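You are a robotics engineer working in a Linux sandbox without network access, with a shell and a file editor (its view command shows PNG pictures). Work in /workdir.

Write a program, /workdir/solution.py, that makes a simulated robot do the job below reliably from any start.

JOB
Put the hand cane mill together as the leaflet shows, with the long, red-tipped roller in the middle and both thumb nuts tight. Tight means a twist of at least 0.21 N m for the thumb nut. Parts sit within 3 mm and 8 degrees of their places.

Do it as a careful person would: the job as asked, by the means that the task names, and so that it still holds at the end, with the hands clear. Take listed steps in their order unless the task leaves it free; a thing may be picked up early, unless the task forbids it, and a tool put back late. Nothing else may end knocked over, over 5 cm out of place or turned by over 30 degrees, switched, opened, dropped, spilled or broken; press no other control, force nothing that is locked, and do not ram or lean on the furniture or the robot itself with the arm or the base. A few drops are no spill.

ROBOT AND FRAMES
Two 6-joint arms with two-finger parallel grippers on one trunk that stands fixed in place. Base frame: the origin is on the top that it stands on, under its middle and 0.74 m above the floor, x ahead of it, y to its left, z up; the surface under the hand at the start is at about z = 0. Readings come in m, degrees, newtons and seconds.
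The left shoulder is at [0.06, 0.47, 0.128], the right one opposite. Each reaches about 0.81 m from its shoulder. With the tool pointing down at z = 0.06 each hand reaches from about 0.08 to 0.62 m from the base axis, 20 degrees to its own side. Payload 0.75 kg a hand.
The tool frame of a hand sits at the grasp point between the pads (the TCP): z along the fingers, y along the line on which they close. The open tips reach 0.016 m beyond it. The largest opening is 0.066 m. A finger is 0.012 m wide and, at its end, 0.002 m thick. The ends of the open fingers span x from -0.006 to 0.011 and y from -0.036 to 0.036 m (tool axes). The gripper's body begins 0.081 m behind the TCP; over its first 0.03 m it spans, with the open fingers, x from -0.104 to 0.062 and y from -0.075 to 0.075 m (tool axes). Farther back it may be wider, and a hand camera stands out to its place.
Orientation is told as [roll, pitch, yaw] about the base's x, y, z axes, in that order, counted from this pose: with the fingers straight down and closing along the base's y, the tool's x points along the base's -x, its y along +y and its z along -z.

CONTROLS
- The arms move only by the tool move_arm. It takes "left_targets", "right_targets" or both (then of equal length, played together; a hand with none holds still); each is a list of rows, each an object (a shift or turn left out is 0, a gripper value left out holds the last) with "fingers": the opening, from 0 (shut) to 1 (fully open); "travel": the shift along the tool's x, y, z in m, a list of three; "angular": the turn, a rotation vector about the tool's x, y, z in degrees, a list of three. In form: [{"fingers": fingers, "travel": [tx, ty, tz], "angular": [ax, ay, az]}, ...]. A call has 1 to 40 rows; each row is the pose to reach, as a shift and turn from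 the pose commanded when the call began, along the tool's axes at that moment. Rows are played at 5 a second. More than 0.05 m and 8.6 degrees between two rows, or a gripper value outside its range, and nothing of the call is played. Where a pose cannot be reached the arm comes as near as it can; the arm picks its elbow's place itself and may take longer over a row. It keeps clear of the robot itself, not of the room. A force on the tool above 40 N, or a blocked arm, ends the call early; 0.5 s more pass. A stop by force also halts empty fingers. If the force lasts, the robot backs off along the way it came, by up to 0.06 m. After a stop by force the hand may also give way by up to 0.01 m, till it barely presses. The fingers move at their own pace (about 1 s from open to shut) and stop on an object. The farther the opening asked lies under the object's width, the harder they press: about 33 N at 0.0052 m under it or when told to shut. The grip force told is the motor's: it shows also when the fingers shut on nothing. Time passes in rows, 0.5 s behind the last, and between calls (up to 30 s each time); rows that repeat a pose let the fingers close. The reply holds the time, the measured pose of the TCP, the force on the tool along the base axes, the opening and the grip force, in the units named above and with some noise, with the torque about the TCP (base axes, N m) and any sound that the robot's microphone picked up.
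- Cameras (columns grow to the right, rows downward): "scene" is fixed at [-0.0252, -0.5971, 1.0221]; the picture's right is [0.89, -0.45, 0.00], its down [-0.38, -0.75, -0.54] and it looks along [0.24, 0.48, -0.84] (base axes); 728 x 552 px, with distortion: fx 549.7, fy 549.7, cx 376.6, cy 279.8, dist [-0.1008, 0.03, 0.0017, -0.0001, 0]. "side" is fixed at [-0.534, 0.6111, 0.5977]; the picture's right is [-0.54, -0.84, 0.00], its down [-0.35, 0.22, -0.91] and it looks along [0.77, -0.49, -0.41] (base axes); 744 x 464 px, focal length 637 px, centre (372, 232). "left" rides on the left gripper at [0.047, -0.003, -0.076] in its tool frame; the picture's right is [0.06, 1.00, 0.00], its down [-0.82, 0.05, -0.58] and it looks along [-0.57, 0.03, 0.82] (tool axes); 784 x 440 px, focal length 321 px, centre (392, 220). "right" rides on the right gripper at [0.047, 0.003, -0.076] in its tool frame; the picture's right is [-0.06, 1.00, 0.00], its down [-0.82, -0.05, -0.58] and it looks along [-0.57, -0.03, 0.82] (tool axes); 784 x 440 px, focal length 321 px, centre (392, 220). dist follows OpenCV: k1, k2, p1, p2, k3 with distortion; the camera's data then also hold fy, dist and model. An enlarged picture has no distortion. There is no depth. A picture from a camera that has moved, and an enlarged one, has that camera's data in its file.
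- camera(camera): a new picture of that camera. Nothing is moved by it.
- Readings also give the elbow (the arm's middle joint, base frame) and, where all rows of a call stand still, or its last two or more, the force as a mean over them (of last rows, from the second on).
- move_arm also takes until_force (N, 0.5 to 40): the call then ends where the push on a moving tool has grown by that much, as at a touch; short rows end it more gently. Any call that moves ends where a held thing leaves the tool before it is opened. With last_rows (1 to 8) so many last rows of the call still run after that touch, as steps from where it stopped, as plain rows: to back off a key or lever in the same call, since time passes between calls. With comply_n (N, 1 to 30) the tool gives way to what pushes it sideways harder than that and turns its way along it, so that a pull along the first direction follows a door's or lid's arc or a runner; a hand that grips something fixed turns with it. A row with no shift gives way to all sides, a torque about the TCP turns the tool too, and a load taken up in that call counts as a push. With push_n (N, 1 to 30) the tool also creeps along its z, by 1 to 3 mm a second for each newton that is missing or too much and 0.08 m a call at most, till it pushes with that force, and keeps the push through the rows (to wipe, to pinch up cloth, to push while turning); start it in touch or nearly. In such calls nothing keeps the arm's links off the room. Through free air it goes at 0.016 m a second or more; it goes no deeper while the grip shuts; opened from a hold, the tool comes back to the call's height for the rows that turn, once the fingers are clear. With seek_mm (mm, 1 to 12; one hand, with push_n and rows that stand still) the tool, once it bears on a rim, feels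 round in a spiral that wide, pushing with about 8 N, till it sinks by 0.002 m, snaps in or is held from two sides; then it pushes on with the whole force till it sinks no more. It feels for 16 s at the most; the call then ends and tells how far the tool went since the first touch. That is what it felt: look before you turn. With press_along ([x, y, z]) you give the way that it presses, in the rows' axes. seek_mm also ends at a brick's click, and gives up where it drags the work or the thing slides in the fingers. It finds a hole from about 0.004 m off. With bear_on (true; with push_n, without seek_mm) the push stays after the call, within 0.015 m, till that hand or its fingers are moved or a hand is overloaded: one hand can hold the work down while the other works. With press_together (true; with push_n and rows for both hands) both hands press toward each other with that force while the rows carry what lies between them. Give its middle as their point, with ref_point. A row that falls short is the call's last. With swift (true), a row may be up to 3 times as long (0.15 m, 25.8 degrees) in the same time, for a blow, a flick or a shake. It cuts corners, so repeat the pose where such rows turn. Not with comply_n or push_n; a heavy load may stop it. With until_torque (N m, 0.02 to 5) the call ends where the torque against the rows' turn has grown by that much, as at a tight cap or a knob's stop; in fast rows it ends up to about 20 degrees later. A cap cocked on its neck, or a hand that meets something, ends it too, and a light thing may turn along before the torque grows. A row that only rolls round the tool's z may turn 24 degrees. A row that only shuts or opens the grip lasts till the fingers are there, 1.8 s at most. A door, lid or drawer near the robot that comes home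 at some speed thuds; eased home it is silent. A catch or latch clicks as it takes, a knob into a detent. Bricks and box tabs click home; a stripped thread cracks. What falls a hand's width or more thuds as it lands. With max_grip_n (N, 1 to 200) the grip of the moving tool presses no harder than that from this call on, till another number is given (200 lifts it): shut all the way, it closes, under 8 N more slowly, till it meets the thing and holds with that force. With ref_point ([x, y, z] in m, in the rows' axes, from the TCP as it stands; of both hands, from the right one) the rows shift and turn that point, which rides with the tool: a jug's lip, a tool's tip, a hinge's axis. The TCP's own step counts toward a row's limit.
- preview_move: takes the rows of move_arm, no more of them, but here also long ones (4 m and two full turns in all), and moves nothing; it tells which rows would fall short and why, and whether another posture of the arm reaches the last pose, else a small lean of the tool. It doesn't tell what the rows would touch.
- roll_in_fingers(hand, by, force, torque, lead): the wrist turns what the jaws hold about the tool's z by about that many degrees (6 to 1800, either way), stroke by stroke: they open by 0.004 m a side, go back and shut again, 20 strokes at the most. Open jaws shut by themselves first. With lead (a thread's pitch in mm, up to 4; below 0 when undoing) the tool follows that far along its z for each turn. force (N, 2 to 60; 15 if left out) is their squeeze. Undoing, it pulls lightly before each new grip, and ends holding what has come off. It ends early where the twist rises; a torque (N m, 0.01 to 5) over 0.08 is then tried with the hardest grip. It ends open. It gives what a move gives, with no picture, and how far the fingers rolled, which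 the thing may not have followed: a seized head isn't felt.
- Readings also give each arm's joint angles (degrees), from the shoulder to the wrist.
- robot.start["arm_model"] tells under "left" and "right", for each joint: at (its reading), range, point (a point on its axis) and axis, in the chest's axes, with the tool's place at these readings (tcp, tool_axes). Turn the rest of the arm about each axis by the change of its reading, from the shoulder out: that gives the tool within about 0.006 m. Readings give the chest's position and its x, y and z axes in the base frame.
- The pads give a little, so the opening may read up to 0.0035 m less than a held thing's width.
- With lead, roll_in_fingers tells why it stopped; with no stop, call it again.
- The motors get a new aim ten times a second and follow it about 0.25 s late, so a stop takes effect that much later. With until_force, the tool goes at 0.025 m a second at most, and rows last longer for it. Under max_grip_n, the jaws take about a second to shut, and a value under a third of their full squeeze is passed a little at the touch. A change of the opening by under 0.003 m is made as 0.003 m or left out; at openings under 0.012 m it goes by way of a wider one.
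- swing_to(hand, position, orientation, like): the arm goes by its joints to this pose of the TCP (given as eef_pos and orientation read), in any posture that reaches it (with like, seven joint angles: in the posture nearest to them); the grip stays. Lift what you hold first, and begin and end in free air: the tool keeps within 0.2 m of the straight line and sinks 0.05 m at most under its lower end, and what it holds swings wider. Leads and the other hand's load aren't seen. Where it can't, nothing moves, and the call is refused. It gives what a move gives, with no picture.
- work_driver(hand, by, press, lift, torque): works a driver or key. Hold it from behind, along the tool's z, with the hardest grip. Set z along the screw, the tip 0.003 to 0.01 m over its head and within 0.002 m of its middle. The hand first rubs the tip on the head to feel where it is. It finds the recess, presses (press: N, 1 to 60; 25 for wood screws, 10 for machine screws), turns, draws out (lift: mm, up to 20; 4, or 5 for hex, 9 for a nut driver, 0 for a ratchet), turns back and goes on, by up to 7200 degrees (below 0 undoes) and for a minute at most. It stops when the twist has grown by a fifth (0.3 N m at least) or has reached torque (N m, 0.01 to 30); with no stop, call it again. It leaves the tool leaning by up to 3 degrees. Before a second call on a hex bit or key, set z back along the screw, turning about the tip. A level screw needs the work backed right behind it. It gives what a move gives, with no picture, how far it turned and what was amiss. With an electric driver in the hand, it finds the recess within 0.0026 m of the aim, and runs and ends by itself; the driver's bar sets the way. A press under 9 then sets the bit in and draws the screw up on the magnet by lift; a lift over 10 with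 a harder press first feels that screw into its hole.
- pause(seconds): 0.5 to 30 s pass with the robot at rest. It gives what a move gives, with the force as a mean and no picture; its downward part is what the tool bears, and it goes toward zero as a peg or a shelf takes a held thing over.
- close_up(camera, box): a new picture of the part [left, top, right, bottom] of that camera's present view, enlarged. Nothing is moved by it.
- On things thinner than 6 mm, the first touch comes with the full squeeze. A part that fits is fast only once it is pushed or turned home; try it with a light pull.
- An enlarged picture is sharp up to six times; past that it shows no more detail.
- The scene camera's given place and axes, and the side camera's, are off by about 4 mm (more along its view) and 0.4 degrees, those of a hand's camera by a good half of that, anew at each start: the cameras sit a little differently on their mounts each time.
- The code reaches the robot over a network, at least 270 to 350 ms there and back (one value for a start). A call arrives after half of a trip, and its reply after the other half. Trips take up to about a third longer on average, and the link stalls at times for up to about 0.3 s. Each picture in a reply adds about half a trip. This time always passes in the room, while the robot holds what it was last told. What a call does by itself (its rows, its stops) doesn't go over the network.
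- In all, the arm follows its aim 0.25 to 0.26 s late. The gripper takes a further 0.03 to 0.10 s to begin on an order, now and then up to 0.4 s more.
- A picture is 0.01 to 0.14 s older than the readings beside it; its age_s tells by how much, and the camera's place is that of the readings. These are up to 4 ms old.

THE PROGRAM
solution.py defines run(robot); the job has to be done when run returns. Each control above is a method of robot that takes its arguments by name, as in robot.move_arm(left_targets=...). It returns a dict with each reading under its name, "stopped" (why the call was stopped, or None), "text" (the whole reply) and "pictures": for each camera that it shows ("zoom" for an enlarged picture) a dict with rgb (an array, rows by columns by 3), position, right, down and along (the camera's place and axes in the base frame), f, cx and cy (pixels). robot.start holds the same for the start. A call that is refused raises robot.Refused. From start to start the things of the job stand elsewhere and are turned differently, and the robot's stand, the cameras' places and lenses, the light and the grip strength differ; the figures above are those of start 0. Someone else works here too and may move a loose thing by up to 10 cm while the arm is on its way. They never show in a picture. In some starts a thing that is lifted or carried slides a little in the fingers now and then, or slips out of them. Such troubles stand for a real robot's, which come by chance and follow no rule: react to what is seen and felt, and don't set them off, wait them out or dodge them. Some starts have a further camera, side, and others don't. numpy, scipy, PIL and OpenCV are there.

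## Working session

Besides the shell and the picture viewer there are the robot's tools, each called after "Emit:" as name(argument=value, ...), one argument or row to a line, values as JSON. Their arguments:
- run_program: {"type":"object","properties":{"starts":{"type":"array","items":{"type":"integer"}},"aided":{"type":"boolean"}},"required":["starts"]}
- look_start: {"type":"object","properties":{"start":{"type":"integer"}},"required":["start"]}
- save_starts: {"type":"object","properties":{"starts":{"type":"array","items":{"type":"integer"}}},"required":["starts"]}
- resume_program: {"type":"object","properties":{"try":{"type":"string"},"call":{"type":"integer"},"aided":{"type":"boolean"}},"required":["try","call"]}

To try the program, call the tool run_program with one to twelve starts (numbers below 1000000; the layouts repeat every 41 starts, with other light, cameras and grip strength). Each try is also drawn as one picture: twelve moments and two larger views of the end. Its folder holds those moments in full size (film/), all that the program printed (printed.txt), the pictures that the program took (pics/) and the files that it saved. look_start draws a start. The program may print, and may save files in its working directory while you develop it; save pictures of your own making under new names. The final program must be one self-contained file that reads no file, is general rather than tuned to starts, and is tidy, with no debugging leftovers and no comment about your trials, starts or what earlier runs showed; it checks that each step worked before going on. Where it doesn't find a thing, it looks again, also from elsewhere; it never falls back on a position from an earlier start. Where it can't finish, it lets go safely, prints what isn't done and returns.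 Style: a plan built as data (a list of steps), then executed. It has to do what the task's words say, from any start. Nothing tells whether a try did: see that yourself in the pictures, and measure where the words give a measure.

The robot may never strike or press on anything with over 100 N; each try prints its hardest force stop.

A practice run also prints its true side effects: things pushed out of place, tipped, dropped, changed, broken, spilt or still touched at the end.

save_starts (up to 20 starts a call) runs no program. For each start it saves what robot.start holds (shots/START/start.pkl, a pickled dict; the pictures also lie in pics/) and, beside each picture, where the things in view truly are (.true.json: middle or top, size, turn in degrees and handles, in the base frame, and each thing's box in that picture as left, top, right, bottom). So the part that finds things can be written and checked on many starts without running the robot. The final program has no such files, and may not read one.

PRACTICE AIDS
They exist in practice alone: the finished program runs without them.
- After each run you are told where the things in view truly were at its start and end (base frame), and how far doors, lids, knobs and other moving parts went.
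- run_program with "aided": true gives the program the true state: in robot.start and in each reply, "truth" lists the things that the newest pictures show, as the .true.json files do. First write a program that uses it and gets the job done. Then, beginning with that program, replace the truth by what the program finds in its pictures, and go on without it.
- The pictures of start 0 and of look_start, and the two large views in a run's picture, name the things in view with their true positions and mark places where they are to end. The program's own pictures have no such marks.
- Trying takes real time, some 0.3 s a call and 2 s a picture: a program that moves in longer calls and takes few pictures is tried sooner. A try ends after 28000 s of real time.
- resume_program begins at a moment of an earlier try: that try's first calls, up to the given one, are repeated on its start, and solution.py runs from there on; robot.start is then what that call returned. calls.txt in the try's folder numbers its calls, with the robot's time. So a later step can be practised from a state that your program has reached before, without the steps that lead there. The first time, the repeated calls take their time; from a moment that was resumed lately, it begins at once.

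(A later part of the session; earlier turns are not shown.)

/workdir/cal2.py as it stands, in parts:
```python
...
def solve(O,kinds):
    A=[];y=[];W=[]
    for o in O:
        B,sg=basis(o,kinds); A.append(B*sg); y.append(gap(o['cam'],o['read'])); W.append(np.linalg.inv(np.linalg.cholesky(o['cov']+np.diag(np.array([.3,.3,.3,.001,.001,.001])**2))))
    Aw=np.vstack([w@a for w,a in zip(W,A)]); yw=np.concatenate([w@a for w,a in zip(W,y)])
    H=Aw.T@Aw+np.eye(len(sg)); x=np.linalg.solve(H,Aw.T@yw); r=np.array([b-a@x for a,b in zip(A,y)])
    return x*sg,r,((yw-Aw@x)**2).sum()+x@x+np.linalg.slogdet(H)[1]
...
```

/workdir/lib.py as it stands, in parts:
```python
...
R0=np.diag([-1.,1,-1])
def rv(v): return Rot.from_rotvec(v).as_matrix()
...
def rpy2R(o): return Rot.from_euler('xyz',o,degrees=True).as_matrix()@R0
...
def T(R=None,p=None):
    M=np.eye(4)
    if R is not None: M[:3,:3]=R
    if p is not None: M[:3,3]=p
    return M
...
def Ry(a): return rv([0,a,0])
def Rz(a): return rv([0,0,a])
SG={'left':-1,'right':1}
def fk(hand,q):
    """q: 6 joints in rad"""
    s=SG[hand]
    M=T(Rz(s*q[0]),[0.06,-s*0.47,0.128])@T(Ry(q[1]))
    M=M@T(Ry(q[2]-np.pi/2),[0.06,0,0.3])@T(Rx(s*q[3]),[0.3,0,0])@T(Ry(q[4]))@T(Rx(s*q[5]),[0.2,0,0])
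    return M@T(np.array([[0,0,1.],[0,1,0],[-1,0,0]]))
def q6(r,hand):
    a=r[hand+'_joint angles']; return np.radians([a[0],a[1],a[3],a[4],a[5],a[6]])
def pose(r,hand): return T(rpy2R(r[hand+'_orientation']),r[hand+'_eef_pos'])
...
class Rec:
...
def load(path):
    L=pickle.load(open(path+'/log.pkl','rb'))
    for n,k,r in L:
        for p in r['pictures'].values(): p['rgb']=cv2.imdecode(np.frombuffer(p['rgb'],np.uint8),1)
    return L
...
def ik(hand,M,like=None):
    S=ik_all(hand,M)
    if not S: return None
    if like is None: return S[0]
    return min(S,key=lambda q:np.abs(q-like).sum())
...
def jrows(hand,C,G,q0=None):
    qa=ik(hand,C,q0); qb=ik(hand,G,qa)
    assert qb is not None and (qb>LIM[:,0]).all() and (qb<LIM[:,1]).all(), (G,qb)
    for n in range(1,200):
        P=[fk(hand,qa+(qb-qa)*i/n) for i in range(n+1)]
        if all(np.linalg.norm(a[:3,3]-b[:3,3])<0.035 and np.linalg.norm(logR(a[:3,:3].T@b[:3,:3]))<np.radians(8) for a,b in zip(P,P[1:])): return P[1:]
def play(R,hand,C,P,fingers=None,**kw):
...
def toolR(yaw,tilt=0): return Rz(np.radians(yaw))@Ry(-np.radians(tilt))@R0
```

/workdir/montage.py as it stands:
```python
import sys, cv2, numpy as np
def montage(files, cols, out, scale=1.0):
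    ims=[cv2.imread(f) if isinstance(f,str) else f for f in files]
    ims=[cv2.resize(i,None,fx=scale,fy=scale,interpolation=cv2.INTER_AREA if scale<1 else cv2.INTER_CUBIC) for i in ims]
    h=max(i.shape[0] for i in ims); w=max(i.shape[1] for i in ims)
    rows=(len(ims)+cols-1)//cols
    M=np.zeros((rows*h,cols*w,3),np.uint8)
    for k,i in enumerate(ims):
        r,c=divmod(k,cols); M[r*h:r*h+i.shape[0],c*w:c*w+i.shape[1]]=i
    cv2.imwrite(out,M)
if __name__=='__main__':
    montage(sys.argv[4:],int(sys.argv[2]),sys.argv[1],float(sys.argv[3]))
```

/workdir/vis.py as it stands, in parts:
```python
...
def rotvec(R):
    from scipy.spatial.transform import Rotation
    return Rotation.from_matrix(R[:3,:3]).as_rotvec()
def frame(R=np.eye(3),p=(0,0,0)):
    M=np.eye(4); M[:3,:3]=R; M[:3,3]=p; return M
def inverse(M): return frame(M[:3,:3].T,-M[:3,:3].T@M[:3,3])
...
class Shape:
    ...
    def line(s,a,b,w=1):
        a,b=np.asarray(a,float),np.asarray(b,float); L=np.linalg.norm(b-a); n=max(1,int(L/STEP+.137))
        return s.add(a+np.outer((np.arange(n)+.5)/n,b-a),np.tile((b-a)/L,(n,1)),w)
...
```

```bash
cd /workdir
cat > jt1.py <<'E'
import lib,pickle,sys
from lib import *
np.set_printoptions(suppress=True,linewidth=200,precision=2)
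def lever(h,q):
    s=SG[h]; M=T(Rz(s*q[0]))@T(Ry(q[1])); e=(M@T(None,[.06,0,.3]))[:3,3]; F=fk(h,q); F[:3,3]-=[.06,-s*.47,.128]; w=F[:3,3]-.2*F[:3,2]
    out=[]
    for j in range(6):
        d=np.eye(6)[j]*1e-5; F2=fk(h,q+d); F1=fk(h,q); q2=q+d
        ez=lambda q:(Ry(q[1])@[.06,0,.3])[2]
        out.append([(ez(q2)-ez(q))/1e-5,((F2[2,3]-.2*F2[2,2])-(F1[2,3]-.2*F1[2,2]))/1e-5,.2*(F2[2,2]-F1[2,2])/1e-5,.2*(F2[2,0]-F1[2,0])/1e-5])
    return np.array(out)
def samples(run):
    L=pickle.load(open(run+'/log.pkl','rb')); C={}; out={'left':[],'right':[]}
    for n,k,r in L:
        if n=='swing_to': C[k['hand']]=T(rpy2R(k['orientation']),k['position'])
        if n=='move_arm':
            h=[x for x in SG if x+'_targets' in k][0]; P=[C[h]]+[C[h]@T(rv(np.radians(w['angular'])),w['travel']) for w in k[h+'_targets']]
            C[h]=P[-1]; Q=np.array([ik(h,p) for p in P]); q=q6(r,h)
            still=len(P)>3 and np.abs(Q[-1]-Q[-3]).max()<1e-9
            if still: out[h].append((Q[-1],np.degrees(q-Q[-1]),np.degrees(Q[-1]-Q[0]),np.degrees(Q[-3]-Q[-4]),lever(h,q)))
    return out
if __name__=='__main__':
  for s in (3,17):
    D=samples(f'runs/012_start{s}')
    for h in D:
        print(s,h,len(D[h]))
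        for j in range(6):
            R=[d for d in D[h] if abs(d[2][j])>3]; e=np.array([d[1][j] for d in R]); sg=np.array([np.sign(d[2][j]) for d in R]); Lv=np.array([d[4][j] for d in R])
            A=np.c_[np.ones(len(e)),sg,Lv]; x=np.linalg.solve(A.T@A+1e-4*np.eye(6),A.T@e); g=Lv@x[2:]
            A2=np.c_[A,sg*np.abs(g)]; x2=np.linalg.solve(A2.T@A2+1e-4*np.eye(7),A2.T@e)
            print('  ',j,len(e),x,round(np.std(e-A@x),3),'|',x2,round(np.std(e-A2@x2),3))
E
python3 jt1.py
```

```text
3 left 43
   0 32 [-0.02 -0.14  0.    0.   -0.    0.  ] 0.141 | [-0.02 -0.14  0.    0.   -0.    0.    0.  ] 0.141
   1 36 [ -6.49  -1.19  18.4  -23.4   -4.57  -0.04] 0.276 | [ -6.87   2.32  22.25 -25.72  -3.45   0.25  -0.45] 0.249
   2 38 [ 8.53 -0.58  0.   26.95  5.08 -0.44] 0.439 | [ 7.74 -1.38  0.   24.26  5.12 -0.45  0.1 ] 0.439
   3 31 [ 0.01 -0.12  0.    0.   -2.13  0.14] 0.121 | [ 0.02 -0.1   0.    0.    0.99 -0.04 -1.62] 0.12
   4 33 [-0.2  -0.33  0.   -0.   -3.1   0.18] 0.334 | [-0.2  -0.32  0.   -0.   -2.89  0.16 -0.13] 0.334
   5 42 [-0.06 -0.18  0.   -0.    0.    1.52] 0.173 | [-0.06 -0.17  0.   -0.    0.    1.68 -0.46] 0.172
3 right 42
   0 36 [-0.05 -0.12  0.    0.   -0.   -0.  ] 0.214 | [-0.05 -0.12  0.    0.   -0.   -0.    0.  ] 0.214
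   1 32 [-2.43 -1.09  4.94 -9.86 -2.67  0.44] 0.284 | [-1.09  0.33  2.16 -6.01 -2.02  0.68 -0.4 ] 0.263
   2 36 [ 0.65 -0.59  0.    0.59 -1.86 -1.17] 0.427 | [ 0.47 -0.85  0.    0.14 -3.13 -0.83  1.06] 0.407
   3 29 [ 0.04 -0.13  0.    0.   -2.65  0.42] 0.12 | [ 0.04 -0.11  0.    0.   -2.08  0.37 -0.37] 0.119
   4 30 [-0.12 -0.24  0.   -0.   -1.33  1.28] 0.225 | [-0.12 -0.18  0.   -0.   -1.7   1.27 -0.36] 0.223
   5 42 [-0.05 -0.27  0.    0.   -0.   -2.26] 0.225 | [-0.05 -0.26  0.    0.   -0.   -2.35 -0.23] 0.225
17 left 43
   0 31 [-0.01 -0.11  0.    0.   -0.   -0.  ] 0.168 | [-0.01 -0.11  0.    0.   -0.   -0.    0.  ] 0.168
   1 37 [-2.18 -1.1   4.1  -8.97 -4.58 -0.26] 0.404 | [-1.65 -0.15  3.88 -7.8  -3.84 -0.13 -0.27] 0.399
   2 38 [ 1.05 -0.46  0.    1.99  3.11  0.12] 0.831 | [-1.15 -1.17  0.   -5.52  4.49  0.11  1.14] 0.827
   3 34 [-0.09 -0.1   0.    0.   -2.82  0.7 ] 0.143 | [-0.08 -0.06  0.    0.   -1.83  0.5  -0.63] 0.141
   4 35 [-0.05 -0.22  0.   -0.   -1.36  0.45] 0.434 | [-0.04 -0.11  0.   -0.   -1.21  0.32 -1.64] 0.431
   5 43 [-0.06 -0.21  0.   -0.    0.    1.23] 0.182 | [-0.06 -0.19  0.   -0.    0.    1.22 -0.53] 0.182
17 right 42
   0 35 [-0.05 -0.13  0.    0.    0.    0.  ] 0.201 | [-0.05 -0.13  0.    0.    0.    0.    0.  ] 0.201
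   1 31 [ 0.71 -1.11 -5.43  0.81 -3.44  0.22] 0.247 | [ 0.75 -1.15 -5.22  0.89 -3.48  0.26  0.15] 0.246
   2 35 [ -5.62  -0.55   0.   -20.57  -2.92  -0.04] 0.377 | [ -5.38  -0.27   0.   -19.77  -2.98  -0.04  -0.04] 0.377
   3 28 [-0.03 -0.1   0.   -0.   -2.69  0.35] 0.104 | [-0.03 -0.13  0.   -0.   -4.2   0.46  0.82] 0.101
   4 31 [-0.05 -0.11  0.    0.   -2.53 -0.24] 0.242 | [-0.07 -0.05  0.    0.    0.8   0.06 -1.97] 0.239
   5 42 [-0.11 -0.18  0.    0.   -0.    0.54] 0.255 | [-0.11 -0.2   0.    0.   -0.    0.75  1.94] 0.254
```

```bash
cd /workdir && cat > solution.py <<'E'
import sys; sys.path.insert(0,'/workdir')
from lib import *
def run(robot):
    R=Rec(robot); C={}; rng=np.random.default_rng(2)
    park={h:T(toolR(-SG[h]*20),[0.33,-SG[h]*0.6,0.25]) for h in SG}
    for h in ('left','right'):
        C[h]=pose(robot.start,h); C[h][:3,:3]=R0; C[h][2,3]=0.26; R.swing_to(hand=h,position=list(C[h][:3,3]),orientation=[0,0,0])
    for h in SG: C[h],r=play(R,h,C[h],jrows(h,C[h],park[h]))
    out=[]
    for h in SG:
        s=SG[h]
        for rad,tilt,z in ((.25,0,.22),(.35,0,.22),(.45,0,.22),(.52,0,.2),(.6,30,.22),(.66,45,.22),(.35,-25,.22)):
            a=s*np.radians(rng.uniform(50,62)); G=T(Rz(a)@toolR(0,tilt),[.06+rad*np.cos(a),-s*.47+rad*np.sin(a),z]); q=ik(h,G)
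            C[h],r=play(R,h,C[h],jrows(h,C[h],G)); amp=np.radians([.6,2.2,1.2,.5,.8,.5]); prev=0
            for u,n in ((-1.5,4),(0,4),(1,4),(1.15,1),(1.3,1),(1.3,1),(0,4),(-1,4),(-1.15,1),(-1.3,1),(-1.3,1),(1,10),(-1,10)):
                P=[fk(h,q+amp*[1,-1,1,1,1,1]*(prev+(u-prev)*(i+1)/n)) for i in range(n)]; C[h],r=play(R,h,C[h],P)
                qm=ik(h,pose(r,h)); qc=q+amp*[1,-1,1,1,1,1]*u; out.append((h,rad,tilt,u,n,q,np.degrees(qm-qc),np.degrees(qm-q))); prev=u
        C[h],r=play(R,h,C[h],jrows(h,C[h],park[h]))
    pickle.dump(out,open('out.pkl','wb'))
E
```

```text
(no output)
```

Emit:
run_program(
  starts=[3,17],
  aided=true,
)

```text
start 3: the program ran to its end; ended at 330 s after 203 calls; force stops 0; side effects: none; picture: runs/013_start3/film.png
truly, at the start (base frame, m): bronze bush middle [0.337, 0.299, 0.009], turned -28.0 degrees; short roller middle [0.51, 0.262, 0.064], turned -41.0 degrees; gear middle [0.114, -0.116, 0.011], turned -138.0 degrees; bronze bush middle [0.1, -0.031, 0.009], turned 95.0 degrees; long roller middle [0.29, 0.158, 0.075], turned 177.0 degrees; gear middle [0.382, -0.231, 0.011], turned -100.0 degrees; bronze bush middle [0.191, 0.099, 0.009], turned 44.0 degrees; short roller middle [0.277, 0.445, 0.064], turned 122.0 degrees; gear middle [0.187, -0.405, 0.011], turned -5.0 degrees; spacer tube middle [0.425, 0.175, 0.062], turned -90.0 degrees; spacer tube middle [0.425, 0.125, 0.062], turned -90.0 degrees; bridge plate middle [0.434, -0.048, 0.006], turned -79.0 degrees; crank middle [0.194, -0.053, 0.037], turned 77.0 degrees; thumb nut middle [0.197, -0.198, 0.009], turned -109.0 degrees; thumb nut middle [0.46, -0.384, 0.009], turned -144.0 degrees; draining block middle [0.425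, 0.265, 0.02], turned -90.0 degrees
truly, at the end (base frame, m): bronze bush middle [0.337, 0.299, 0.009], turned -28.0 degrees; short roller middle [0.51, 0.262, 0.064], turned -41.0 degrees; gear middle [0.114, -0.116, 0.011], turned -138.0 degrees; bronze bush middle [0.1, -0.031, 0.009], turned 95.0 degrees; long roller middle [0.29, 0.158, 0.075], turned 177.0 degrees; gear middle [0.382, -0.231, 0.011], turned -100.0 degrees; bronze bush middle [0.191, 0.099, 0.009], turned 44.0 degrees; short roller middle [0.277, 0.445, 0.064], turned 122.0 degrees; gear middle [0.187, -0.405, 0.011], turned -5.0 degrees; spacer tube middle [0.425, 0.175, 0.062], turned -90.0 degrees; spacer tube middle [0.425, 0.125, 0.062], turned -90.0 degrees; bridge plate middle [0.434, -0.048, 0.006], turned -79.0 degrees; crank middle [0.194, -0.053, 0.037], turned 77.0 degrees; thumb nut middle [0.197, -0.198, 0.009], turned -109.0 degrees; thumb nut middle [0.46, -0.384, 0.009], turned -144.0 degrees; draining block middle [0.425, 0.265, 0.02], turned -90.0 degrees

start 17: the program ran to its end; ended at 336 s after 202 calls; force stops 0; side effects: none; picture: runs/013_start17/film.png
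truly, at the start (base frame, m): bronze bush middle [0.172, -0.025, 0.009], turned 117.0 degrees; short roller middle [0.528, 0.267, 0.064], turned 76.0 degrees; gear middle [0.165, 0.101, 0.011], turned 80.0 degrees; bronze bush middle [0.157, 0.27, 0.009], turned -91.0 degrees; long roller middle [0.281, 0.313, 0.075], turned 7.0 degrees; gear middle [0.402, -0.426, 0.011], turned -26.0 degrees; bronze bush middle [0.337, 0.472, 0.009], turned -73.0 degrees; short roller middle [0.549, 0.417, 0.064], turned 173.0 degrees; gear middle [0.218, -0.336, 0.011], turned -121.0 degrees; spacer tube middle [0.425, 0.175, 0.062], turned -90.0 degrees; spacer tube middle [0.425, 0.125, 0.062], turned -90.0 degrees; bridge plate middle [0.421, -0.046, 0.006], turned -95.0 degrees; crank middle [0.381, -0.279, 0.037], turned 1.0 degrees; thumb nut middle [0.14, -0.173, 0.009], turned 165.0 degrees; thumb nut middle [0.109, -0.328, 0.009], turned -114.0 degrees; draining block middle [0.425, 0.265, 0.02], turned -90.0 degrees
truly, at the end (base frame, m): bronze bush middle [0.172, -0.025, 0.009], turned 117.0 degrees; short roller middle [0.528, 0.267, 0.064], turned 76.0 degrees; gear middle [0.165, 0.101, 0.011], turned 80.0 degrees; bronze bush middle [0.157, 0.27, 0.009], turned -91.0 degrees; long roller middle [0.281, 0.313, 0.075], turned 7.0 degrees; gear middle [0.402, -0.426, 0.011], turned -26.0 degrees; bronze bush middle [0.337, 0.472, 0.009], turned -73.0 degrees; short roller middle [0.549, 0.417, 0.064], turned 173.0 degrees; gear middle [0.218, -0.336, 0.011], turned -121.0 degrees; spacer tube middle [0.425, 0.175, 0.062], turned -90.0 degrees; spacer tube middle [0.425, 0.125, 0.062], turned -90.0 degrees; bridge plate middle [0.421, -0.046, 0.006], turned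 -95.0 degrees; crank middle [0.381, -0.279, 0.037], turned 1.0 degrees; thumb nut middle [0.14, -0.173, 0.009], turned 165.0 degrees; thumb nut middle [0.109, -0.328, 0.009], turned -114.0 degrees; draining block middle [0.425, 0.265, 0.02], turned -90.0 degrees
```

```bash
cd /workdir && cat > jt2.py <<'E'
import pickle,numpy as np
np.set_printoptions(suppress=True,linewidth=200,precision=2)
for s in (3,17):
    O=pickle.load(open(f'runs/013_start{s}/out.pkl','rb'))
    if s==3:
        for o in O[26:39]: print(o[3],o[4],o[6],o[7])
    for i in range(0,len(O),13):
        o=O[i:i+13]; a,b=o[11][6],o[12][6]; print(s,o[0][0][0],o[0][1],o[0][2],'centre',(a+b)/2,'band',np.abs(a-b)/2,'small',np.abs(o[4][6]-o[9][6])/2)
E
python3 jt2.py
```

```text
-1.5 4 [ 0.05  0.23  0.92  0.43 -0.06 -0.15] [-0.85  3.53 -0.88 -0.32 -1.26 -0.9 ]
0 4 [-0.12  2.88 -0.38 -0.11 -0.   -0.26] [-0.12  2.88 -0.38 -0.11 -0.   -0.26]
1 4 [-0.08  2.63 -0.45 -0.18  0.01  0.03] [0.52 0.43 0.75 0.32 0.81 0.53]
1.15 1 [-0.12  2.4  -0.01 -0.15 -0.16  0.01] [ 0.57 -0.13  1.37  0.42  0.76  0.58]
1.3 1 [-0.    2.52 -0.19 -0.23 -0.08  0.04] [ 0.78 -0.34  1.37  0.42  0.96  0.69]
1.3 1 [ 0.01  2.52 -0.18 -0.02  0.01  0.08] [ 0.79 -0.34  1.38  0.63  1.05  0.73]
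0 4 [0.06 0.02 1.08 0.1  0.09 0.04] [0.06 0.02 1.08 0.1  0.09 0.04]
-1 4 [-0.03  0.07  1.08  0.38 -0.05 -0.17] [-0.63  2.27 -0.12 -0.12 -0.85 -0.67]
-1.15 1 [ 0.08  0.17  0.94  0.36  0.05 -0.08] [-0.61  2.7  -0.44 -0.22 -0.87 -0.66]
-1.3 1 [ 0.17 -0.05  1.14  0.24 -0.26 -0.02] [-0.61  2.81 -0.42 -0.41 -1.3  -0.67]
-1.3 1 [ 0.16  0.02  1.02  0.24 -0.2  -0.03] [-0.62  2.88 -0.54 -0.41 -1.24 -0.68]
1 10 [-0.14  2.66 -0.25 -0.19 -0.01 -0.14] [0.46 0.46 0.95 0.31 0.79 0.36]
-1 10 [-0.01  0.01  1.06  0.49 -0.07 -0.14] [-0.61  2.21 -0.14 -0.01 -0.87 -0.64]
3 l 0.25 0 centre [-0.09  0.69  0.41  0.15 -0.06  0.05] band [0.15 0.94 0.68 0.14 0.01 0.06] small [0.1  0.68 0.33 0.19 0.29 0.21]
3 l 0.35 0 centre [0.02 1.13 0.28 0.   0.03 0.  ] band [0.15 0.9  0.4  0.09 0.26 0.06] small [0.05 1.   0.42 0.24 0.18 0.07]
3 l 0.45 0 centre [-0.08  1.33  0.4   0.15 -0.04 -0.14] band [0.06 1.32 0.65 0.34 0.03 0.  ] small [0.09 1.28 0.66 0.23 0.09 0.03]
3 l 0.52 0 centre [ 0.02  1.65  0.02 -0.14  0.08  0.15] band [0.02 1.46 0.63 0.22 0.03 0.13] small [0.09 1.37 0.4  0.18 0.04 0.11]
3 l 0.6 30 centre [-0.16  1.43  0.5   0.28  0.02 -0.2 ] band [0.02 1.53 0.78 0.28 0.   0.15] small [0.03 1.31 0.43 0.34 0.28 0.2 ]
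3 l 0.66 45 centre [-0.13  1.67  0.38  0.26  0.19 -0.27] band [0.08 1.21 0.15 0.32 0.41 0.09] small [0.01 1.47 0.52 0.25 0.06 0.06]
3 l 0.35 -25 centre [-0.15  1.12  0.48  0.14 -0.3  -0.2 ] band [0.18 1.05 0.48 0.07 0.07 0.03] small [0.17 1.1  0.48 0.07 0.06 0.04]
3 r 0.25 0 centre [-0.06  0.59  0.35 -0.    0.06 -0.05] band [0.07 0.9  0.68 0.29 0.01 0.11] small [0.   0.89 0.59 0.24 0.09 0.08]
3 r 0.35 0 centre [ 0.05  0.98  0.46  0.05 -0.09  0.  ] band [0.04 0.9  0.53 0.34 0.12 0.08] small [0.1  0.86 0.37 0.13 0.22 0.09]
3 r 0.45 0 centre [-0.08  1.54  0.06 -0.05  0.15 -0.14] band [0.05 1.01 0.26 0.13 0.1  0.04] small [0.11 1.18 0.59 0.18 0.09 0.01]
3 r 0.52 0 centre [-0.01  1.72  0.07 -0.05  0.1  -0.02] band [0.06 1.16 0.39 0.13 0.27 0.23] small [0.09 1.22 0.46 0.23 0.   0.17]
3 r 0.6 30 centre [-0.02  1.35  0.87 -0.06 -0.13  0.14] band [0.08 1.45 0.74 0.14 0.09 0.14] small [0.03 1.14 0.44 0.02 0.05 0.01]
3 r 0.66 45 centre [ 0.03  1.58  0.66 -0.34 -0.04  0.14] band [0.07 1.27 0.28 0.11 0.38 0.26] small [0.03 1.23 0.25 0.4  0.22 0.11]
3 r 0.35 -25 centre [-0.1   1.06  0.5   0.11 -0.26 -0.15] band [0.1  0.99 0.45 0.11 0.24 0.03] small [0.09 1.13 0.59 0.25 0.08 0.04]
17 l 0.25 0 centre [-0.15  0.61  0.35 -0.   -0.01  0.04] band [0.18 0.79 0.55 0.29 0.18 0.22] small [0.   0.88 0.53 0.19 0.14 0.07]
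17 l 0.35 0 centre [-0.02  0.86  0.45  0.1   0.04  0.06] band [0.22 1.01 0.47 0.29 0.29 0.22] small [0.14 0.94 0.53 0.19 0.05 0.13]
17 l 0.45 0 centre [ 0.07  1.36  0.36 -0.15 -0.08 -0.02] band [0.05 1.04 0.24 0.34 0.35 0.09] small [0.12 1.22 0.6  0.18 0.02 0.05]
17 l 0.52 0 centre [ 0.    1.77 -0.19  0.    0.22 -0.09] band [0.13 1.11 0.06 0.28 0.25 0.08] small [0.21 0.99 0.01 0.12 0.39 0.06]
17 l 0.6 30 centre [-0.14  1.51  0.52  0.07 -0.18 -0.23] band [0.09 1.42 0.65 0.27 0.12 0.03] small [0.02 1.29 0.45 0.26 0.19 0.03]
17 l 0.66 45 centre [-0.04  1.6   0.45 -0.11 -0.05  0.12] band [0.1  1.32 0.61 0.09 0.01 0.07] small [0.12 1.52 0.68 0.04 0.16 0.25]
17 l 0.35 -25 centre [-0.15  1.17  0.47  0.01 -0.19 -0.07] band [0.16 1.25 0.68 0.17 0.02 0.06] small [0.05 0.96 0.16 0.09 0.24 0.1 ]
17 r 0.25 0 centre [ 0.1   0.63  0.37 -0.05 -0.01  0.02] band [0.16 0.71 0.42 0.24 0.29 0.2 ] small [0.02 0.78 0.49 0.23 0.23 0.13]
17 r 0.35 0 centre [-0.17  0.86  0.67  0.1  -0.18 -0.07] band [0.19 1.03 0.5  0.29 0.18 0.1 ] small [0.07 0.85 0.42 0.18 0.07 0.04]
17 r 0.45 0 centre [-0.06  1.19  0.55  0.15 -0.04 -0.11] band [0.07 1.05 0.38 0.13 0.17 0.01] small [0.15 1.11 0.34 0.23 0.22 0.02]
17 r 0.52 0 centre [ 0.07  1.41  0.82 -0.09 -0.19  0.1 ] band [0.15 1.24 0.24 0.17 0.15 0.02] small [0.03 1.39 0.43 0.32 0.05 0.02]
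17 r 0.6 30 centre [ 0.06  1.43  0.66 -0.08 -0.19  0.09] band [0.06 1.49 0.96 0.45 0.07 0.24] small [0.16 1.19 0.18 0.11 0.25 0.19]
17 r 0.66 45 centre [-0.03  1.56  0.58 -0.02  0.05 -0.01] band [0.16 1.3  0.53 0.13 0.08 0.13] small [0.01 1.25 0.15 0.03 0.09 0.16]
17 r 0.35 -25 centre [-0.24  1.18  0.28  0.09 -0.22 -0.01] band [0.02 1.18 0.49 0.24 0.14 0.08] small [0.17 0.96 0.28 0.13 0.22 0.3 ]
```

```bash
cd /workdir && cat > solution.py <<'E'
import sys; sys.path.insert(0,'/workdir')
from lib import *
def run(robot):
    R=Rec(robot); C={}; h='right'
    C[h]=pose(robot.start,h); C[h][:3,:3]=R0; C[h][2,3]=0.26; R.swing_to(hand=h,position=list(C[h][:3,3]),orientation=[0,0,0])
    G=T(R0,[.3,-.1,.2]); q=ik(h,G); C[h],r=play(R,h,C[h],jrows(h,C[h],G)); out=[]
    def step(tag,d):
        C[h],r=play(R,h,C[h],[fk(h,q+np.radians(d))]); out.append((tag,r['t'],np.array(d),np.degrees(ik(h,pose(r,h))-q),np.degrees(q6(r,h)-q)))
    for i in range(20): step('hold',np.zeros(6))
    for j,a in ((0,.04),(4,.05),(2,.1),(3,.05)):
        for u in [*range(0,20),*range(20,-20,-1),*range(-20,1)]: step(j,np.eye(6)[j]*u*a)
    pickle.dump(out,open('out.pkl','wb'))
E
cat > plot.py <<'E'
import numpy as np, cv2
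COL=[(0,0,255),(0,160,0),(255,0,0),(0,160,200),(200,0,200),(0,0,0),(128,128,128),(200,200,0)]
def plot(series,w=760,h=300,title='',x=None):
    im=np.full((h,w,3),255,np.uint8); lo=min(np.min(s) for s in series); hi=max(np.max(s) for s in series)+1e-9
    st=10**np.floor(np.log10((hi-lo)/2)); Y=lambda v:(h-10-(v-lo)/(hi-lo)*(h-25))
    for v in np.arange(np.ceil(lo/st),hi/st)*st: cv2.line(im,(40,int(Y(v))),(w,int(Y(v))),(225,)*3); cv2.putText(im,f'{v:.3g}',(2,int(Y(v))+4),0,.35,(0,0,0))
    for s,c in zip(series,COL):
        X=np.arange(len(s)) if x is None else np.asarray(x); X=40+(X-X.min())/(np.ptp(X)+1e-9)*(w-50); P=np.c_[X,Y(np.asarray(s))].astype(np.int32)
        cv2.polylines(im,[P],False,c,1,cv2.LINE_AA)
        for p in P: cv2.circle(im,tuple(map(int,p)),2,c,-1)
    cv2.putText(im,title,(50,12),0,.45,(0,0,0)); return im
E
```

```text
(no output)
```

Emit:
run_program(
  starts=[3],
  aided=true,
)

```text
start 3: the program ran to its end; ended at 362 s after 346 calls; force stops 0; side effects: none; picture: runs/014_start3/film.png
truly, at the start (base frame, m): bronze bush middle [0.337, 0.299, 0.009], turned -28.0 degrees; short roller middle [0.51, 0.262, 0.064], turned -41.0 degrees; gear middle [0.114, -0.116, 0.011], turned -138.0 degrees; bronze bush middle [0.1, -0.031, 0.009], turned 95.0 degrees; long roller middle [0.29, 0.158, 0.075], turned 177.0 degrees; gear middle [0.382, -0.231, 0.011], turned -100.0 degrees; bronze bush middle [0.191, 0.099, 0.009], turned 44.0 degrees; short roller middle [0.277, 0.445, 0.064], turned 122.0 degrees; gear middle [0.187, -0.405, 0.011], turned -5.0 degrees; spacer tube middle [0.425, 0.175, 0.062], turned -90.0 degrees; spacer tube middle [0.425, 0.125, 0.062], turned -90.0 degrees; bridge plate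 middle [0.434, -0.048, 0.006], turned -79.0 degrees; crank middle [0.194, -0.053, 0.037], turned 77.0 degrees; thumb nut middle [0.197, -0.198, 0.009], turned -109.0 degrees; thumb nut middle [0.46, -0.384, 0.009], turned -144.0 degrees; draining block middle [0.425, 0.265, 0.02], turned -90.0 degrees
truly, at the end (base frame, m): bronze bush middle [0.337, 0.299, 0.009], turned -28.0 degrees; short roller middle [0.51, 0.262, 0.064], turned -41.0 degrees; gear middle [0.114, -0.116, 0.011], turned -138.0 degrees; bronze bush middle [0.1, -0.031, 0.009], turned 95.0 degrees; long roller middle [0.29, 0.158, 0.075], turned 177.0 degrees; gear middle [0.382, -0.231, 0.011], turned -100.0 degrees; bronze bush middle [0.191, 0.099, 0.009], turned 44.0 degrees; short roller middle [0.277, 0.445, 0.064], turned 122.0 degrees; gear middle [0.187, -0.405, 0.011], turned -5.0 degrees; spacer tube middle [0.425, 0.175, 0.062], turned -90.0 degrees; spacer tube middle [0.425, 0.125, 0.062], turned -90.0 degrees; bridge plate middle [0.434, -0.048, 0.006], turned -79.0 degrees; crank middle [0.194, -0.053, 0.037], turned 77.0 degrees; thumb nut middle [0.197, -0.198, 0.009], turned -109.0 degrees; thumb nut middle [0.46, -0.384, 0.009], turned -144.0 degrees; leaflet middle [0.621, -0.053, 0.133], turned -94.0 degrees
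```

```bash
cd /workdir && python3 - <<'E'
import pickle,numpy as np
from plot import plot
from montage import montage
O=pickle.load(open('runs/014_start3/out.pkl','rb')); ims=[]
for tag in ('hold',0,4,2,3):
    o=[x for x in O if x[0]==tag]; M=np.array([x[3] for x in o]); D=np.array([x[2] for x in o]); M[:,1]-=M[0,1]
    ims.append(plot([*M.T]+([D[:,tag]] if tag!='hold' else []),title=f'{tag}: red waist, green sh, blue elb, orange froll, mag pitch, black roll, grey cmd'))
montage(ims,2,'tmp/m.png'); print(np.diff([x[1] for x in O[:8]]))
E
```

```text
[1.1 1.  1.1 1.  1.1 1.  1. ]
```

View /workdir/tmp/m.png

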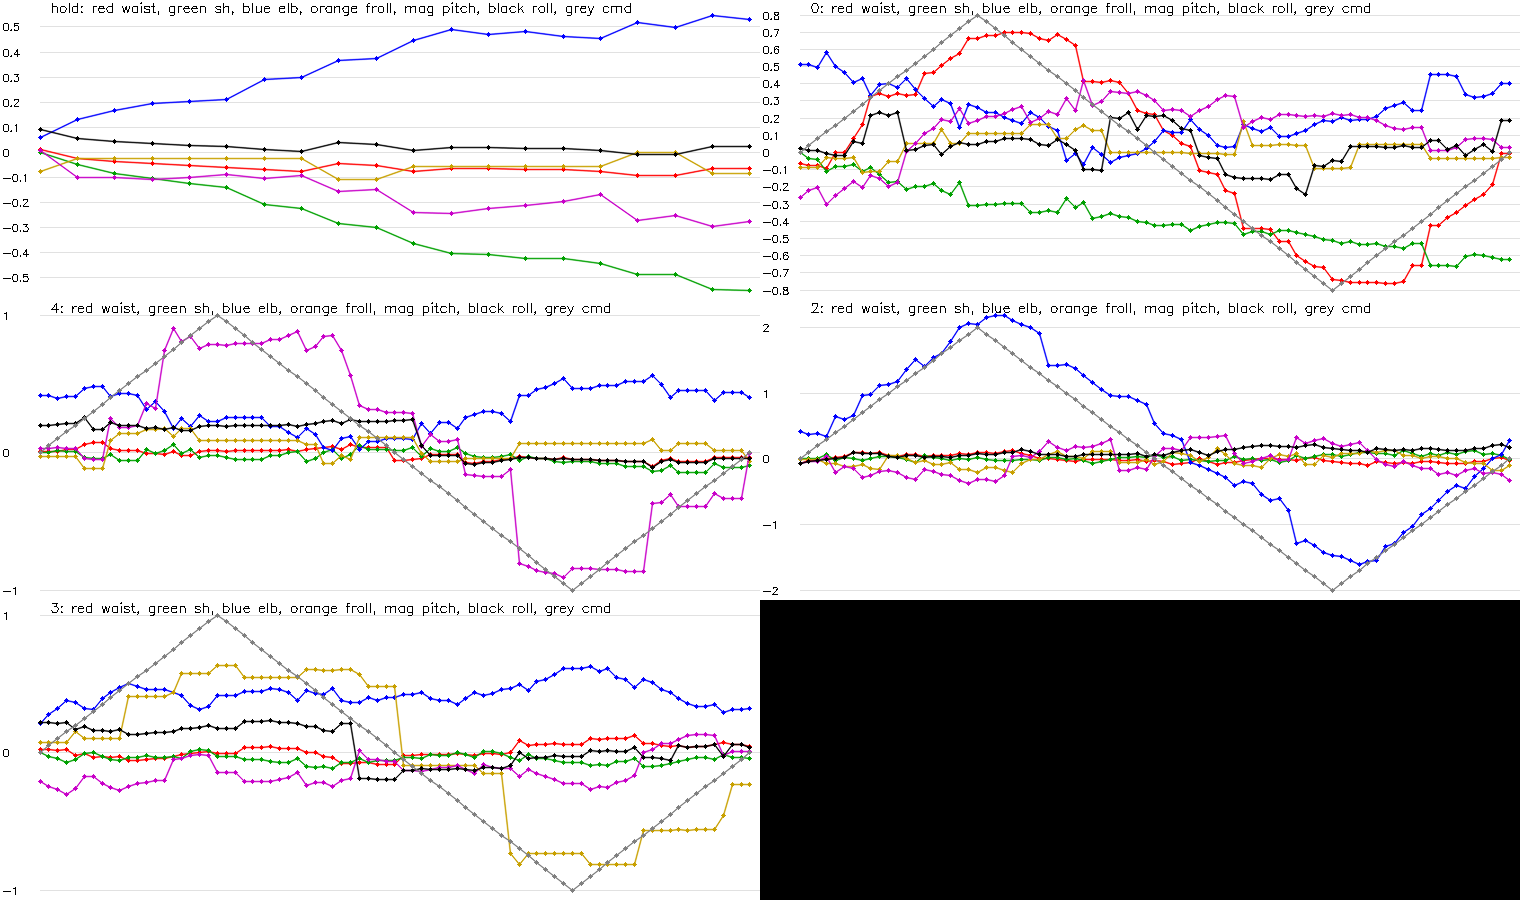

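```bash
cd /workdir && python3 - <<'E'
import pickle,numpy as np
from lib import *
from plot import plot
from montage import montage
O=pickle.load(open('runs/014_start3/out.pkl','rb')); h='right'; q=ik(h,T(R0,[.3,-.1,.2]))
E=np.array([(fk(h,q+np.radians(o[3]))[:3,3]-fk(h,q+np.radians(o[2]))[:3,3])*1000 for o in O]); a=q[0]
E=E@Rz(a)
M=np.array([o[4]-o[2] for o in O])
montage([plot([*E.T],1500,title='radial red, tangential green, z blue'),plot([M[:,0],M[:,1]-1.2,M[:,2]],1500,title='joint readings-cmd 0,1,2'),plot([*M[:,3:].T],1500,title='3,4,5')],1,'tmp/m.png')
E
```

```text
(no output)
```

View /workdir/tmp/m.png

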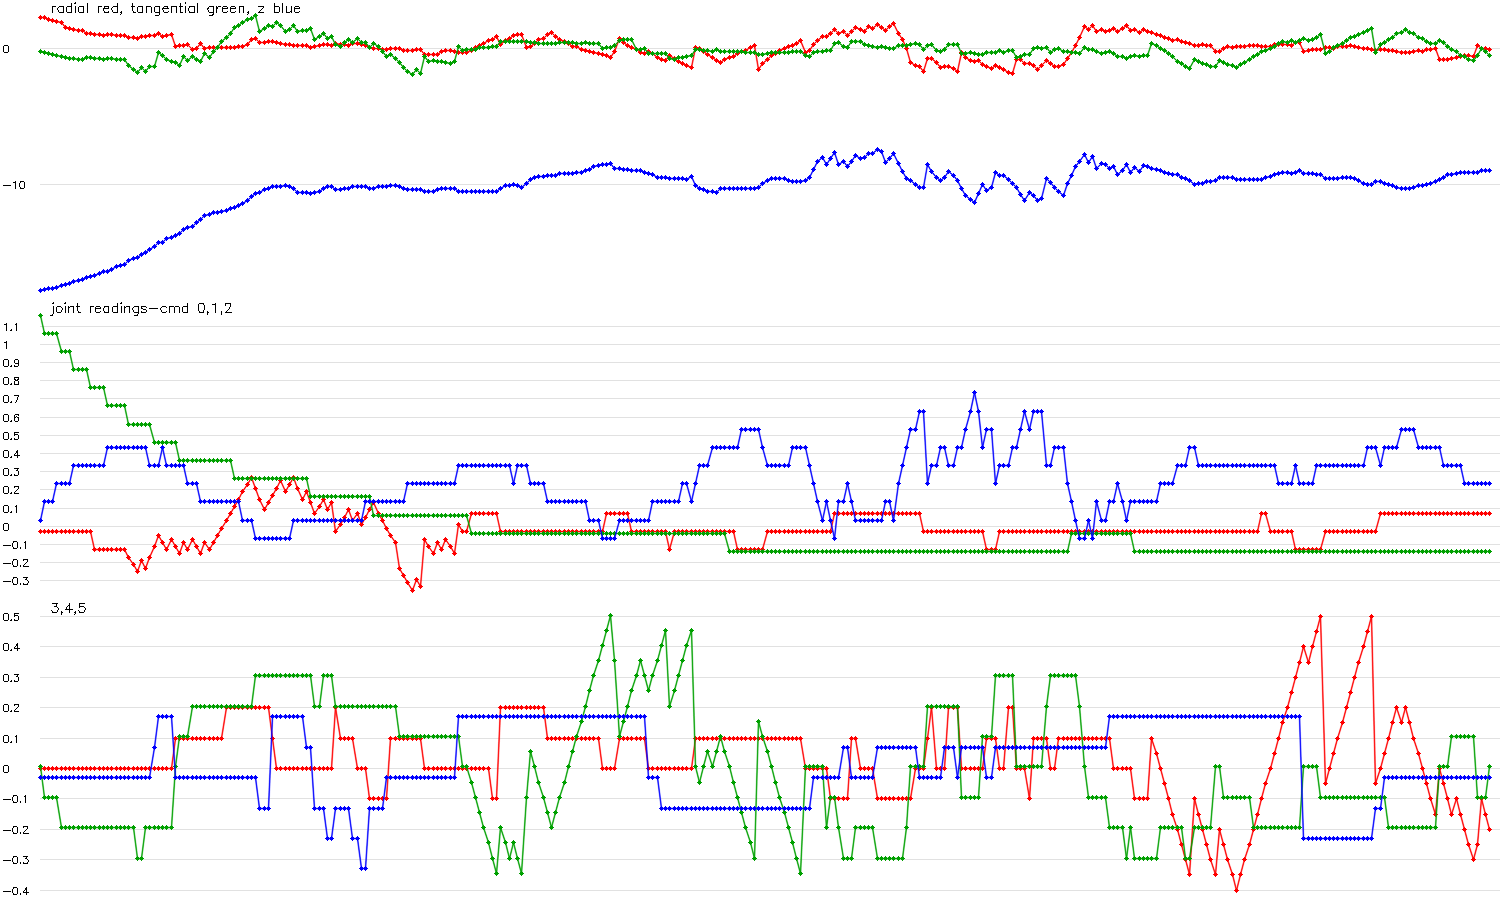

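```bash
cd /workdir && cat > kin.py <<'E'
from vis import *
SIDE={'left':-1,'right':1}
DOWN=np.diag([-1.,1,-1]); FLANGE=np.array([[0,0,1.],[0,1,0],[-1,0,0]])
def spin(axis,a):
    c,s=math.cos(a),math.sin(a); i,j=(axis+1)%3,(axis+2)%3; R=np.eye(3); R[i,i]=R[j,j]=c; R[j,i]=s; R[i,j]=-s; return R
def chain(side,q):
    M=frame(spin(2,side*q[0]),[60,-side*470,128]); out=[M]
    for R,p in ((spin(1,q[1]),(0,0,0)),(spin(1,q[2]-np.pi/2),(60,0,300)),(spin(0,side*q[3]),(300,0,0)),(spin(1,q[4]),(0,0,0)),(spin(0,side*q[5]),(0,0,0)),(FLANGE,(200,0,0))):
        M=M@frame(R,p); out.append(M)
    return out
def forward(side,q): return chain(side,q)[-1]
def solve(side,M):
    w=M[:3,3]-200*M[:3,2]-(60,-side*470,128); a=math.atan2(w[1],w[0]); r=math.hypot(w[0],w[1]); d=math.hypot(r,w[2]); up=math.hypot(60,300); off=math.atan2(60,300)
    if not 20<d<up+299.9: return None
    q1=math.atan2(r,w[2])-math.acos((up*up+d*d-9e4)/(2*up*d))-off; q2=np.pi+off-math.acos((up*up+9e4-d*d)/(600*up))
    R=(spin(2,a)@spin(1,q1+q2-np.pi/2)).T@M[:3,:3]@FLANGE.T
    return np.array([side*a,q1,q2,side*math.atan2(R[1,0],-R[2,0]),math.acos(np.clip(R[0,0],-1,1)),side*math.atan2(R[0,1],R[0,2])])
def read_pose(r,h):
    a,b,c=np.radians(r[h+'_orientation']); return frame(spin(2,c)@spin(1,b)@spin(0,a)@DOWN,np.array(r[h+'_eef_pos'])*1000)
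def pointing(yaw,tilt=0): return spin(2,math.radians(yaw))@spin(1,-math.radians(tilt))@DOWN
E
cat > solution.py <<'E'
import sys,pickle; sys.path.insert(0,'/workdir')
from kin import *
class Arm:
    def __init__(s,robot,h):
        s.robot=robot; s.h=h; s.side=SIDE[h]; s.bias=np.zeros(6); s.cmd=read_pose(robot.start,h); s.cmd[:3,:3]=DOWN; s.cmd[2,3]=260
        s.take(robot.swing_to(hand=h,position=list(s.cmd[:3,3]/1000),orientation=[0,0,0])); s.k=1; s.relax=False; s.gain=1
    def take(s,r): s.at=read_pose(r,s.h); s.q=solve(s.side,s.at)
    def model(s,q):
        w=chain(s.side,q)[4][:3,3]; sag=3.6*(math.hypot(w[0]-60,w[1]+s.side*470)-80)/1000
        return np.radians([0,sag,.45,0,0,0]),np.radians([.15,.55+.4*sag,.5,.15,.15,.1])*s.k
    def follow(s,Q,v=None):
        P=[]; prev=s.q
        for q in Q:
            d=q-prev if v is None else v; prev=q; sag,band=s.model(q); push=band*np.clip(d/(0.1*np.abs(d).max()+1e-9),-1,1)
            P.append(forward(s.side,q-sag-s.bias+push))
        if s.relax: P+=[P[-1]]*2+[forward(s.side,q-sag-s.bias)]
        rows=[]
        for p in P:
            D=inverse(s.cmd)@p; rows.append(dict(travel=list(D[:3,3]/1000),angular=list(np.degrees(rotvec(D)))))
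        s.take(s.robot.move_arm(**{s.h+'_targets':rows})); s.cmd=P[-1]; s.bias+=s.gain*(s.q-q)
    def transit(s,G):
        q=solve(s.side,G); n=int(max(np.linalg.norm(G[:3,3]-s.at[:3,3])/14,np.degrees(np.abs(q-s.q).max())/3))+3
        u=np.arange(1,n+1)/n; s.follow([s.q+(q-s.q)*x for x in u*u*(3-2*u)])
    def line(s,G,speed):
        A=frame(G[:3,:3],s.at[:3,3]); n=int(np.linalg.norm(G[:3,3]-A[:3,3])/speed)+1
        s.follow([solve(s.side,frame(G[:3,:3],A[:3,3]+(G[:3,3]-A[:3,3])*i/n)) for i in range(1,n+1)],solve(s.side,G)-solve(s.side,A))
def run(robot):
    L=Arm(robot,'left'); L.transit(frame(pointing(10),[330,550,250])); a=Arm(robot,'right'); out=[]
    for k,relax,gain in ((0,False,1),(.6,False,.7),(1,False,.7),(.6,True,.7),(1,True,.7),(1,True,.4)):
        a.k=k; a.relax=relax; a.gain=gain; rng=np.random.default_rng(0)
        for t in range(8):
            R=pointing(rng.uniform(-40,40)); p=np.array([rng.uniform(200,380),rng.uniform(-450,-130),rng.uniform(130,170)]); E=[]
            a.transit(frame(R,p+[0,0,80]))
            for dz,sp in ((50,6),(50,3),(50,3),(50,3),(40,3),(30,3),(0,5)):
                a.line(frame(R,p+[0,0,dz]),sp); E.append((a.at[:3,3]-p-[0,0,dz])@spin(2,a.q[0]))
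            out.append(((k,relax,gain),np.array(E)))
    pickle.dump(out,open('out.pkl','wb'))
E
```

```text
(no output)
```

Emit:
run_program(
  starts=[3],
  aided=true,
)

```text
start 3: the program crashed; ended at 58 s after 29 calls; force stops 1, the hardest at 47 N; side effects: none; picture: runs/015_start3/film.png
truly, at the start (base frame, m): bronze bush middle [0.337, 0.299, 0.009], turned -28.0 degrees; short roller middle [0.51, 0.262, 0.064], turned -41.0 degrees; gear middle [0.114, -0.116, 0.011], turned -138.0 degrees; bronze bush middle [0.1, -0.031, 0.009], turned 95.0 degrees; long roller middle [0.29, 0.158, 0.075], turned 177.0 degrees; gear middle [0.382, -0.231, 0.011], turned -100.0 degrees; bronze bush middle [0.191, 0.099, 0.009], turned 44.0 degrees; short roller middle [0.277, 0.445, 0.064], turned 122.0 degrees; gear middle [0.187, -0.405, 0.011], turned -5.0 degrees; spacer tube middle [0.425, 0.175, 0.062], turned -90.0 degrees; spacer tube middle [0.425, 0.125, 0.062], turned -90.0 degrees; bridge plate middle [0.434, -0.048, 0.006], turned -79.0 degrees; crank middle [0.194, -0.053, 0.037], turned 77.0 degrees; thumb nut middle [0.197, -0.198, 0.009], turned -109.0 degrees; thumb nut middle [0.46, -0.384, 0.009], turned -144.0 degrees; draining block middle [0.425, 0.265, 0.02], turned -90.0 degrees
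truly, at the end (base frame, m): bronze bush middle [0.337, 0.299, 0.009], turned -28.0 degrees; short roller middle [0.51, 0.262, 0.064], turned -41.0 degrees; gear middle [0.114, -0.116, 0.011], turned -138.0 degrees; bronze bush middle [0.1, -0.031, 0.009], turned 95.0 degrees; long roller middle [0.29, 0.158, 0.075], turned 177.0 degrees; gear middle [0.382, -0.231, 0.011], turned -100.0 degrees; bronze bush middle [0.191, 0.099, 0.009], turned 44.0 degrees; short roller middle [0.277, 0.445, 0.064], turned 122.0 degrees; gear middle [0.187, -0.405, 0.011], turned -5.0 degrees; spacer tube middle [0.425, 0.175, 0.062], turned -90.0 degrees; spacer tube middle [0.425, 0.125, 0.062], turned -90.0 degrees; bridge plate middle [0.434, -0.048, 0.006], turned -79.0 degrees; crank middle [0.194, -0.053, 0.037], turned 77.0 degrees; thumb nut middle [0.197, -0.198, 0.009], turned -109.0 degrees; thumb nut middle [0.46, -0.384, 0.009], turned -144.0 degrees; leaflet middle [0.621, -0.053, 0.133], turned -94.0 degrees
Traceback (most recent call last):
  File "solution.py", line 35, in run
    a.line(frame(R,p+[0,0,dz]),sp); E.append((a.at[:3,3]-p-[0,0,dz])@spin(2,a.q[0]))
    ~~~~~~^^^^^^^^^^^^^^^^^^^^^^^^
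  File "solution.py", line 26, in line
    s.follow([solve(s.side,frame(G[:3,:3],A[:3,3]+(G[:3,3]-A[:3,3])*i/n)) for i in range(1,n+1)],solve(s.side,G)-solve(s.side,A))
    ~~~~~~~~^^^^^^^^^^^^^^^^^^^^^^^^^^^^^^^^^^^^^^^^^^^^^^^^^^^^^^^^^^^^^^^^^^^^^^^^^^^^^^^^^^^^^^^^^^^^^^^^^^^^^^^^^^^^^^^^^^^^^
  File "solution.py", line 20, in follow
    s.take(s.robot.move_arm(**{s.h+'_targets':rows})); s.cmd=P[-1]; s.bias+=s.gain*(s.q-q)
           ~~~~~~~~~~~~~~~~^^^^^^^^^^^^^^^^^^^^^^^^^
Refused: row 1 steps farther than a row can; nothing moved
```

```bash
cd /workdir && cat > sv.py <<'E'
import pickle,numpy as np,sys
np.set_printoptions(suppress=True,linewidth=200,precision=1)
O=pickle.load(open(sys.argv[1]+'/out.pkl','rb'))
for key in dict.fromkeys(o[0] for o in O):
    E=np.array([o[1] for o in O if o[0]==key]); r=np.sqrt((E**2).mean(0)); print(key,'rad',r[:,0],'tan',r[:,1],'z',r[:,2],'mean rad',E[...,0].mean(0))
E
python3 sv.py runs/015_start3
```

```text
Traceback (most recent call last):
  File "/workdir/sv.py", line 3, in <module>
    O=pickle.load(open(sys.argv[1]+'/out.pkl','rb'))
                  ~~~~^^^^^^^^^^^^^^^^^^^^^^^^^^^^^
FileNotFoundError: [Errno 2] No such file or directory: 'runs/015_start3/out.pkl'
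```

```bash
cd /workdir && tail -4 runs/015_start3/calls.txt | cut -c1-300; sed -i 's/rng.uniform(200,380),rng.uniform(-450,-130),rng.uniform(130,170)/*(np.array([60,-470])+rng.uniform(380,520)*ngon(1,1,phase=rng.uniform(-20,20))[0]),rng.uniform(90,170)/' solution.py
```

```text
25 51.2 s move_arm
26 52.8 s move_arm
27 55.1 s move_arm
28 57.7 s move_arm
```

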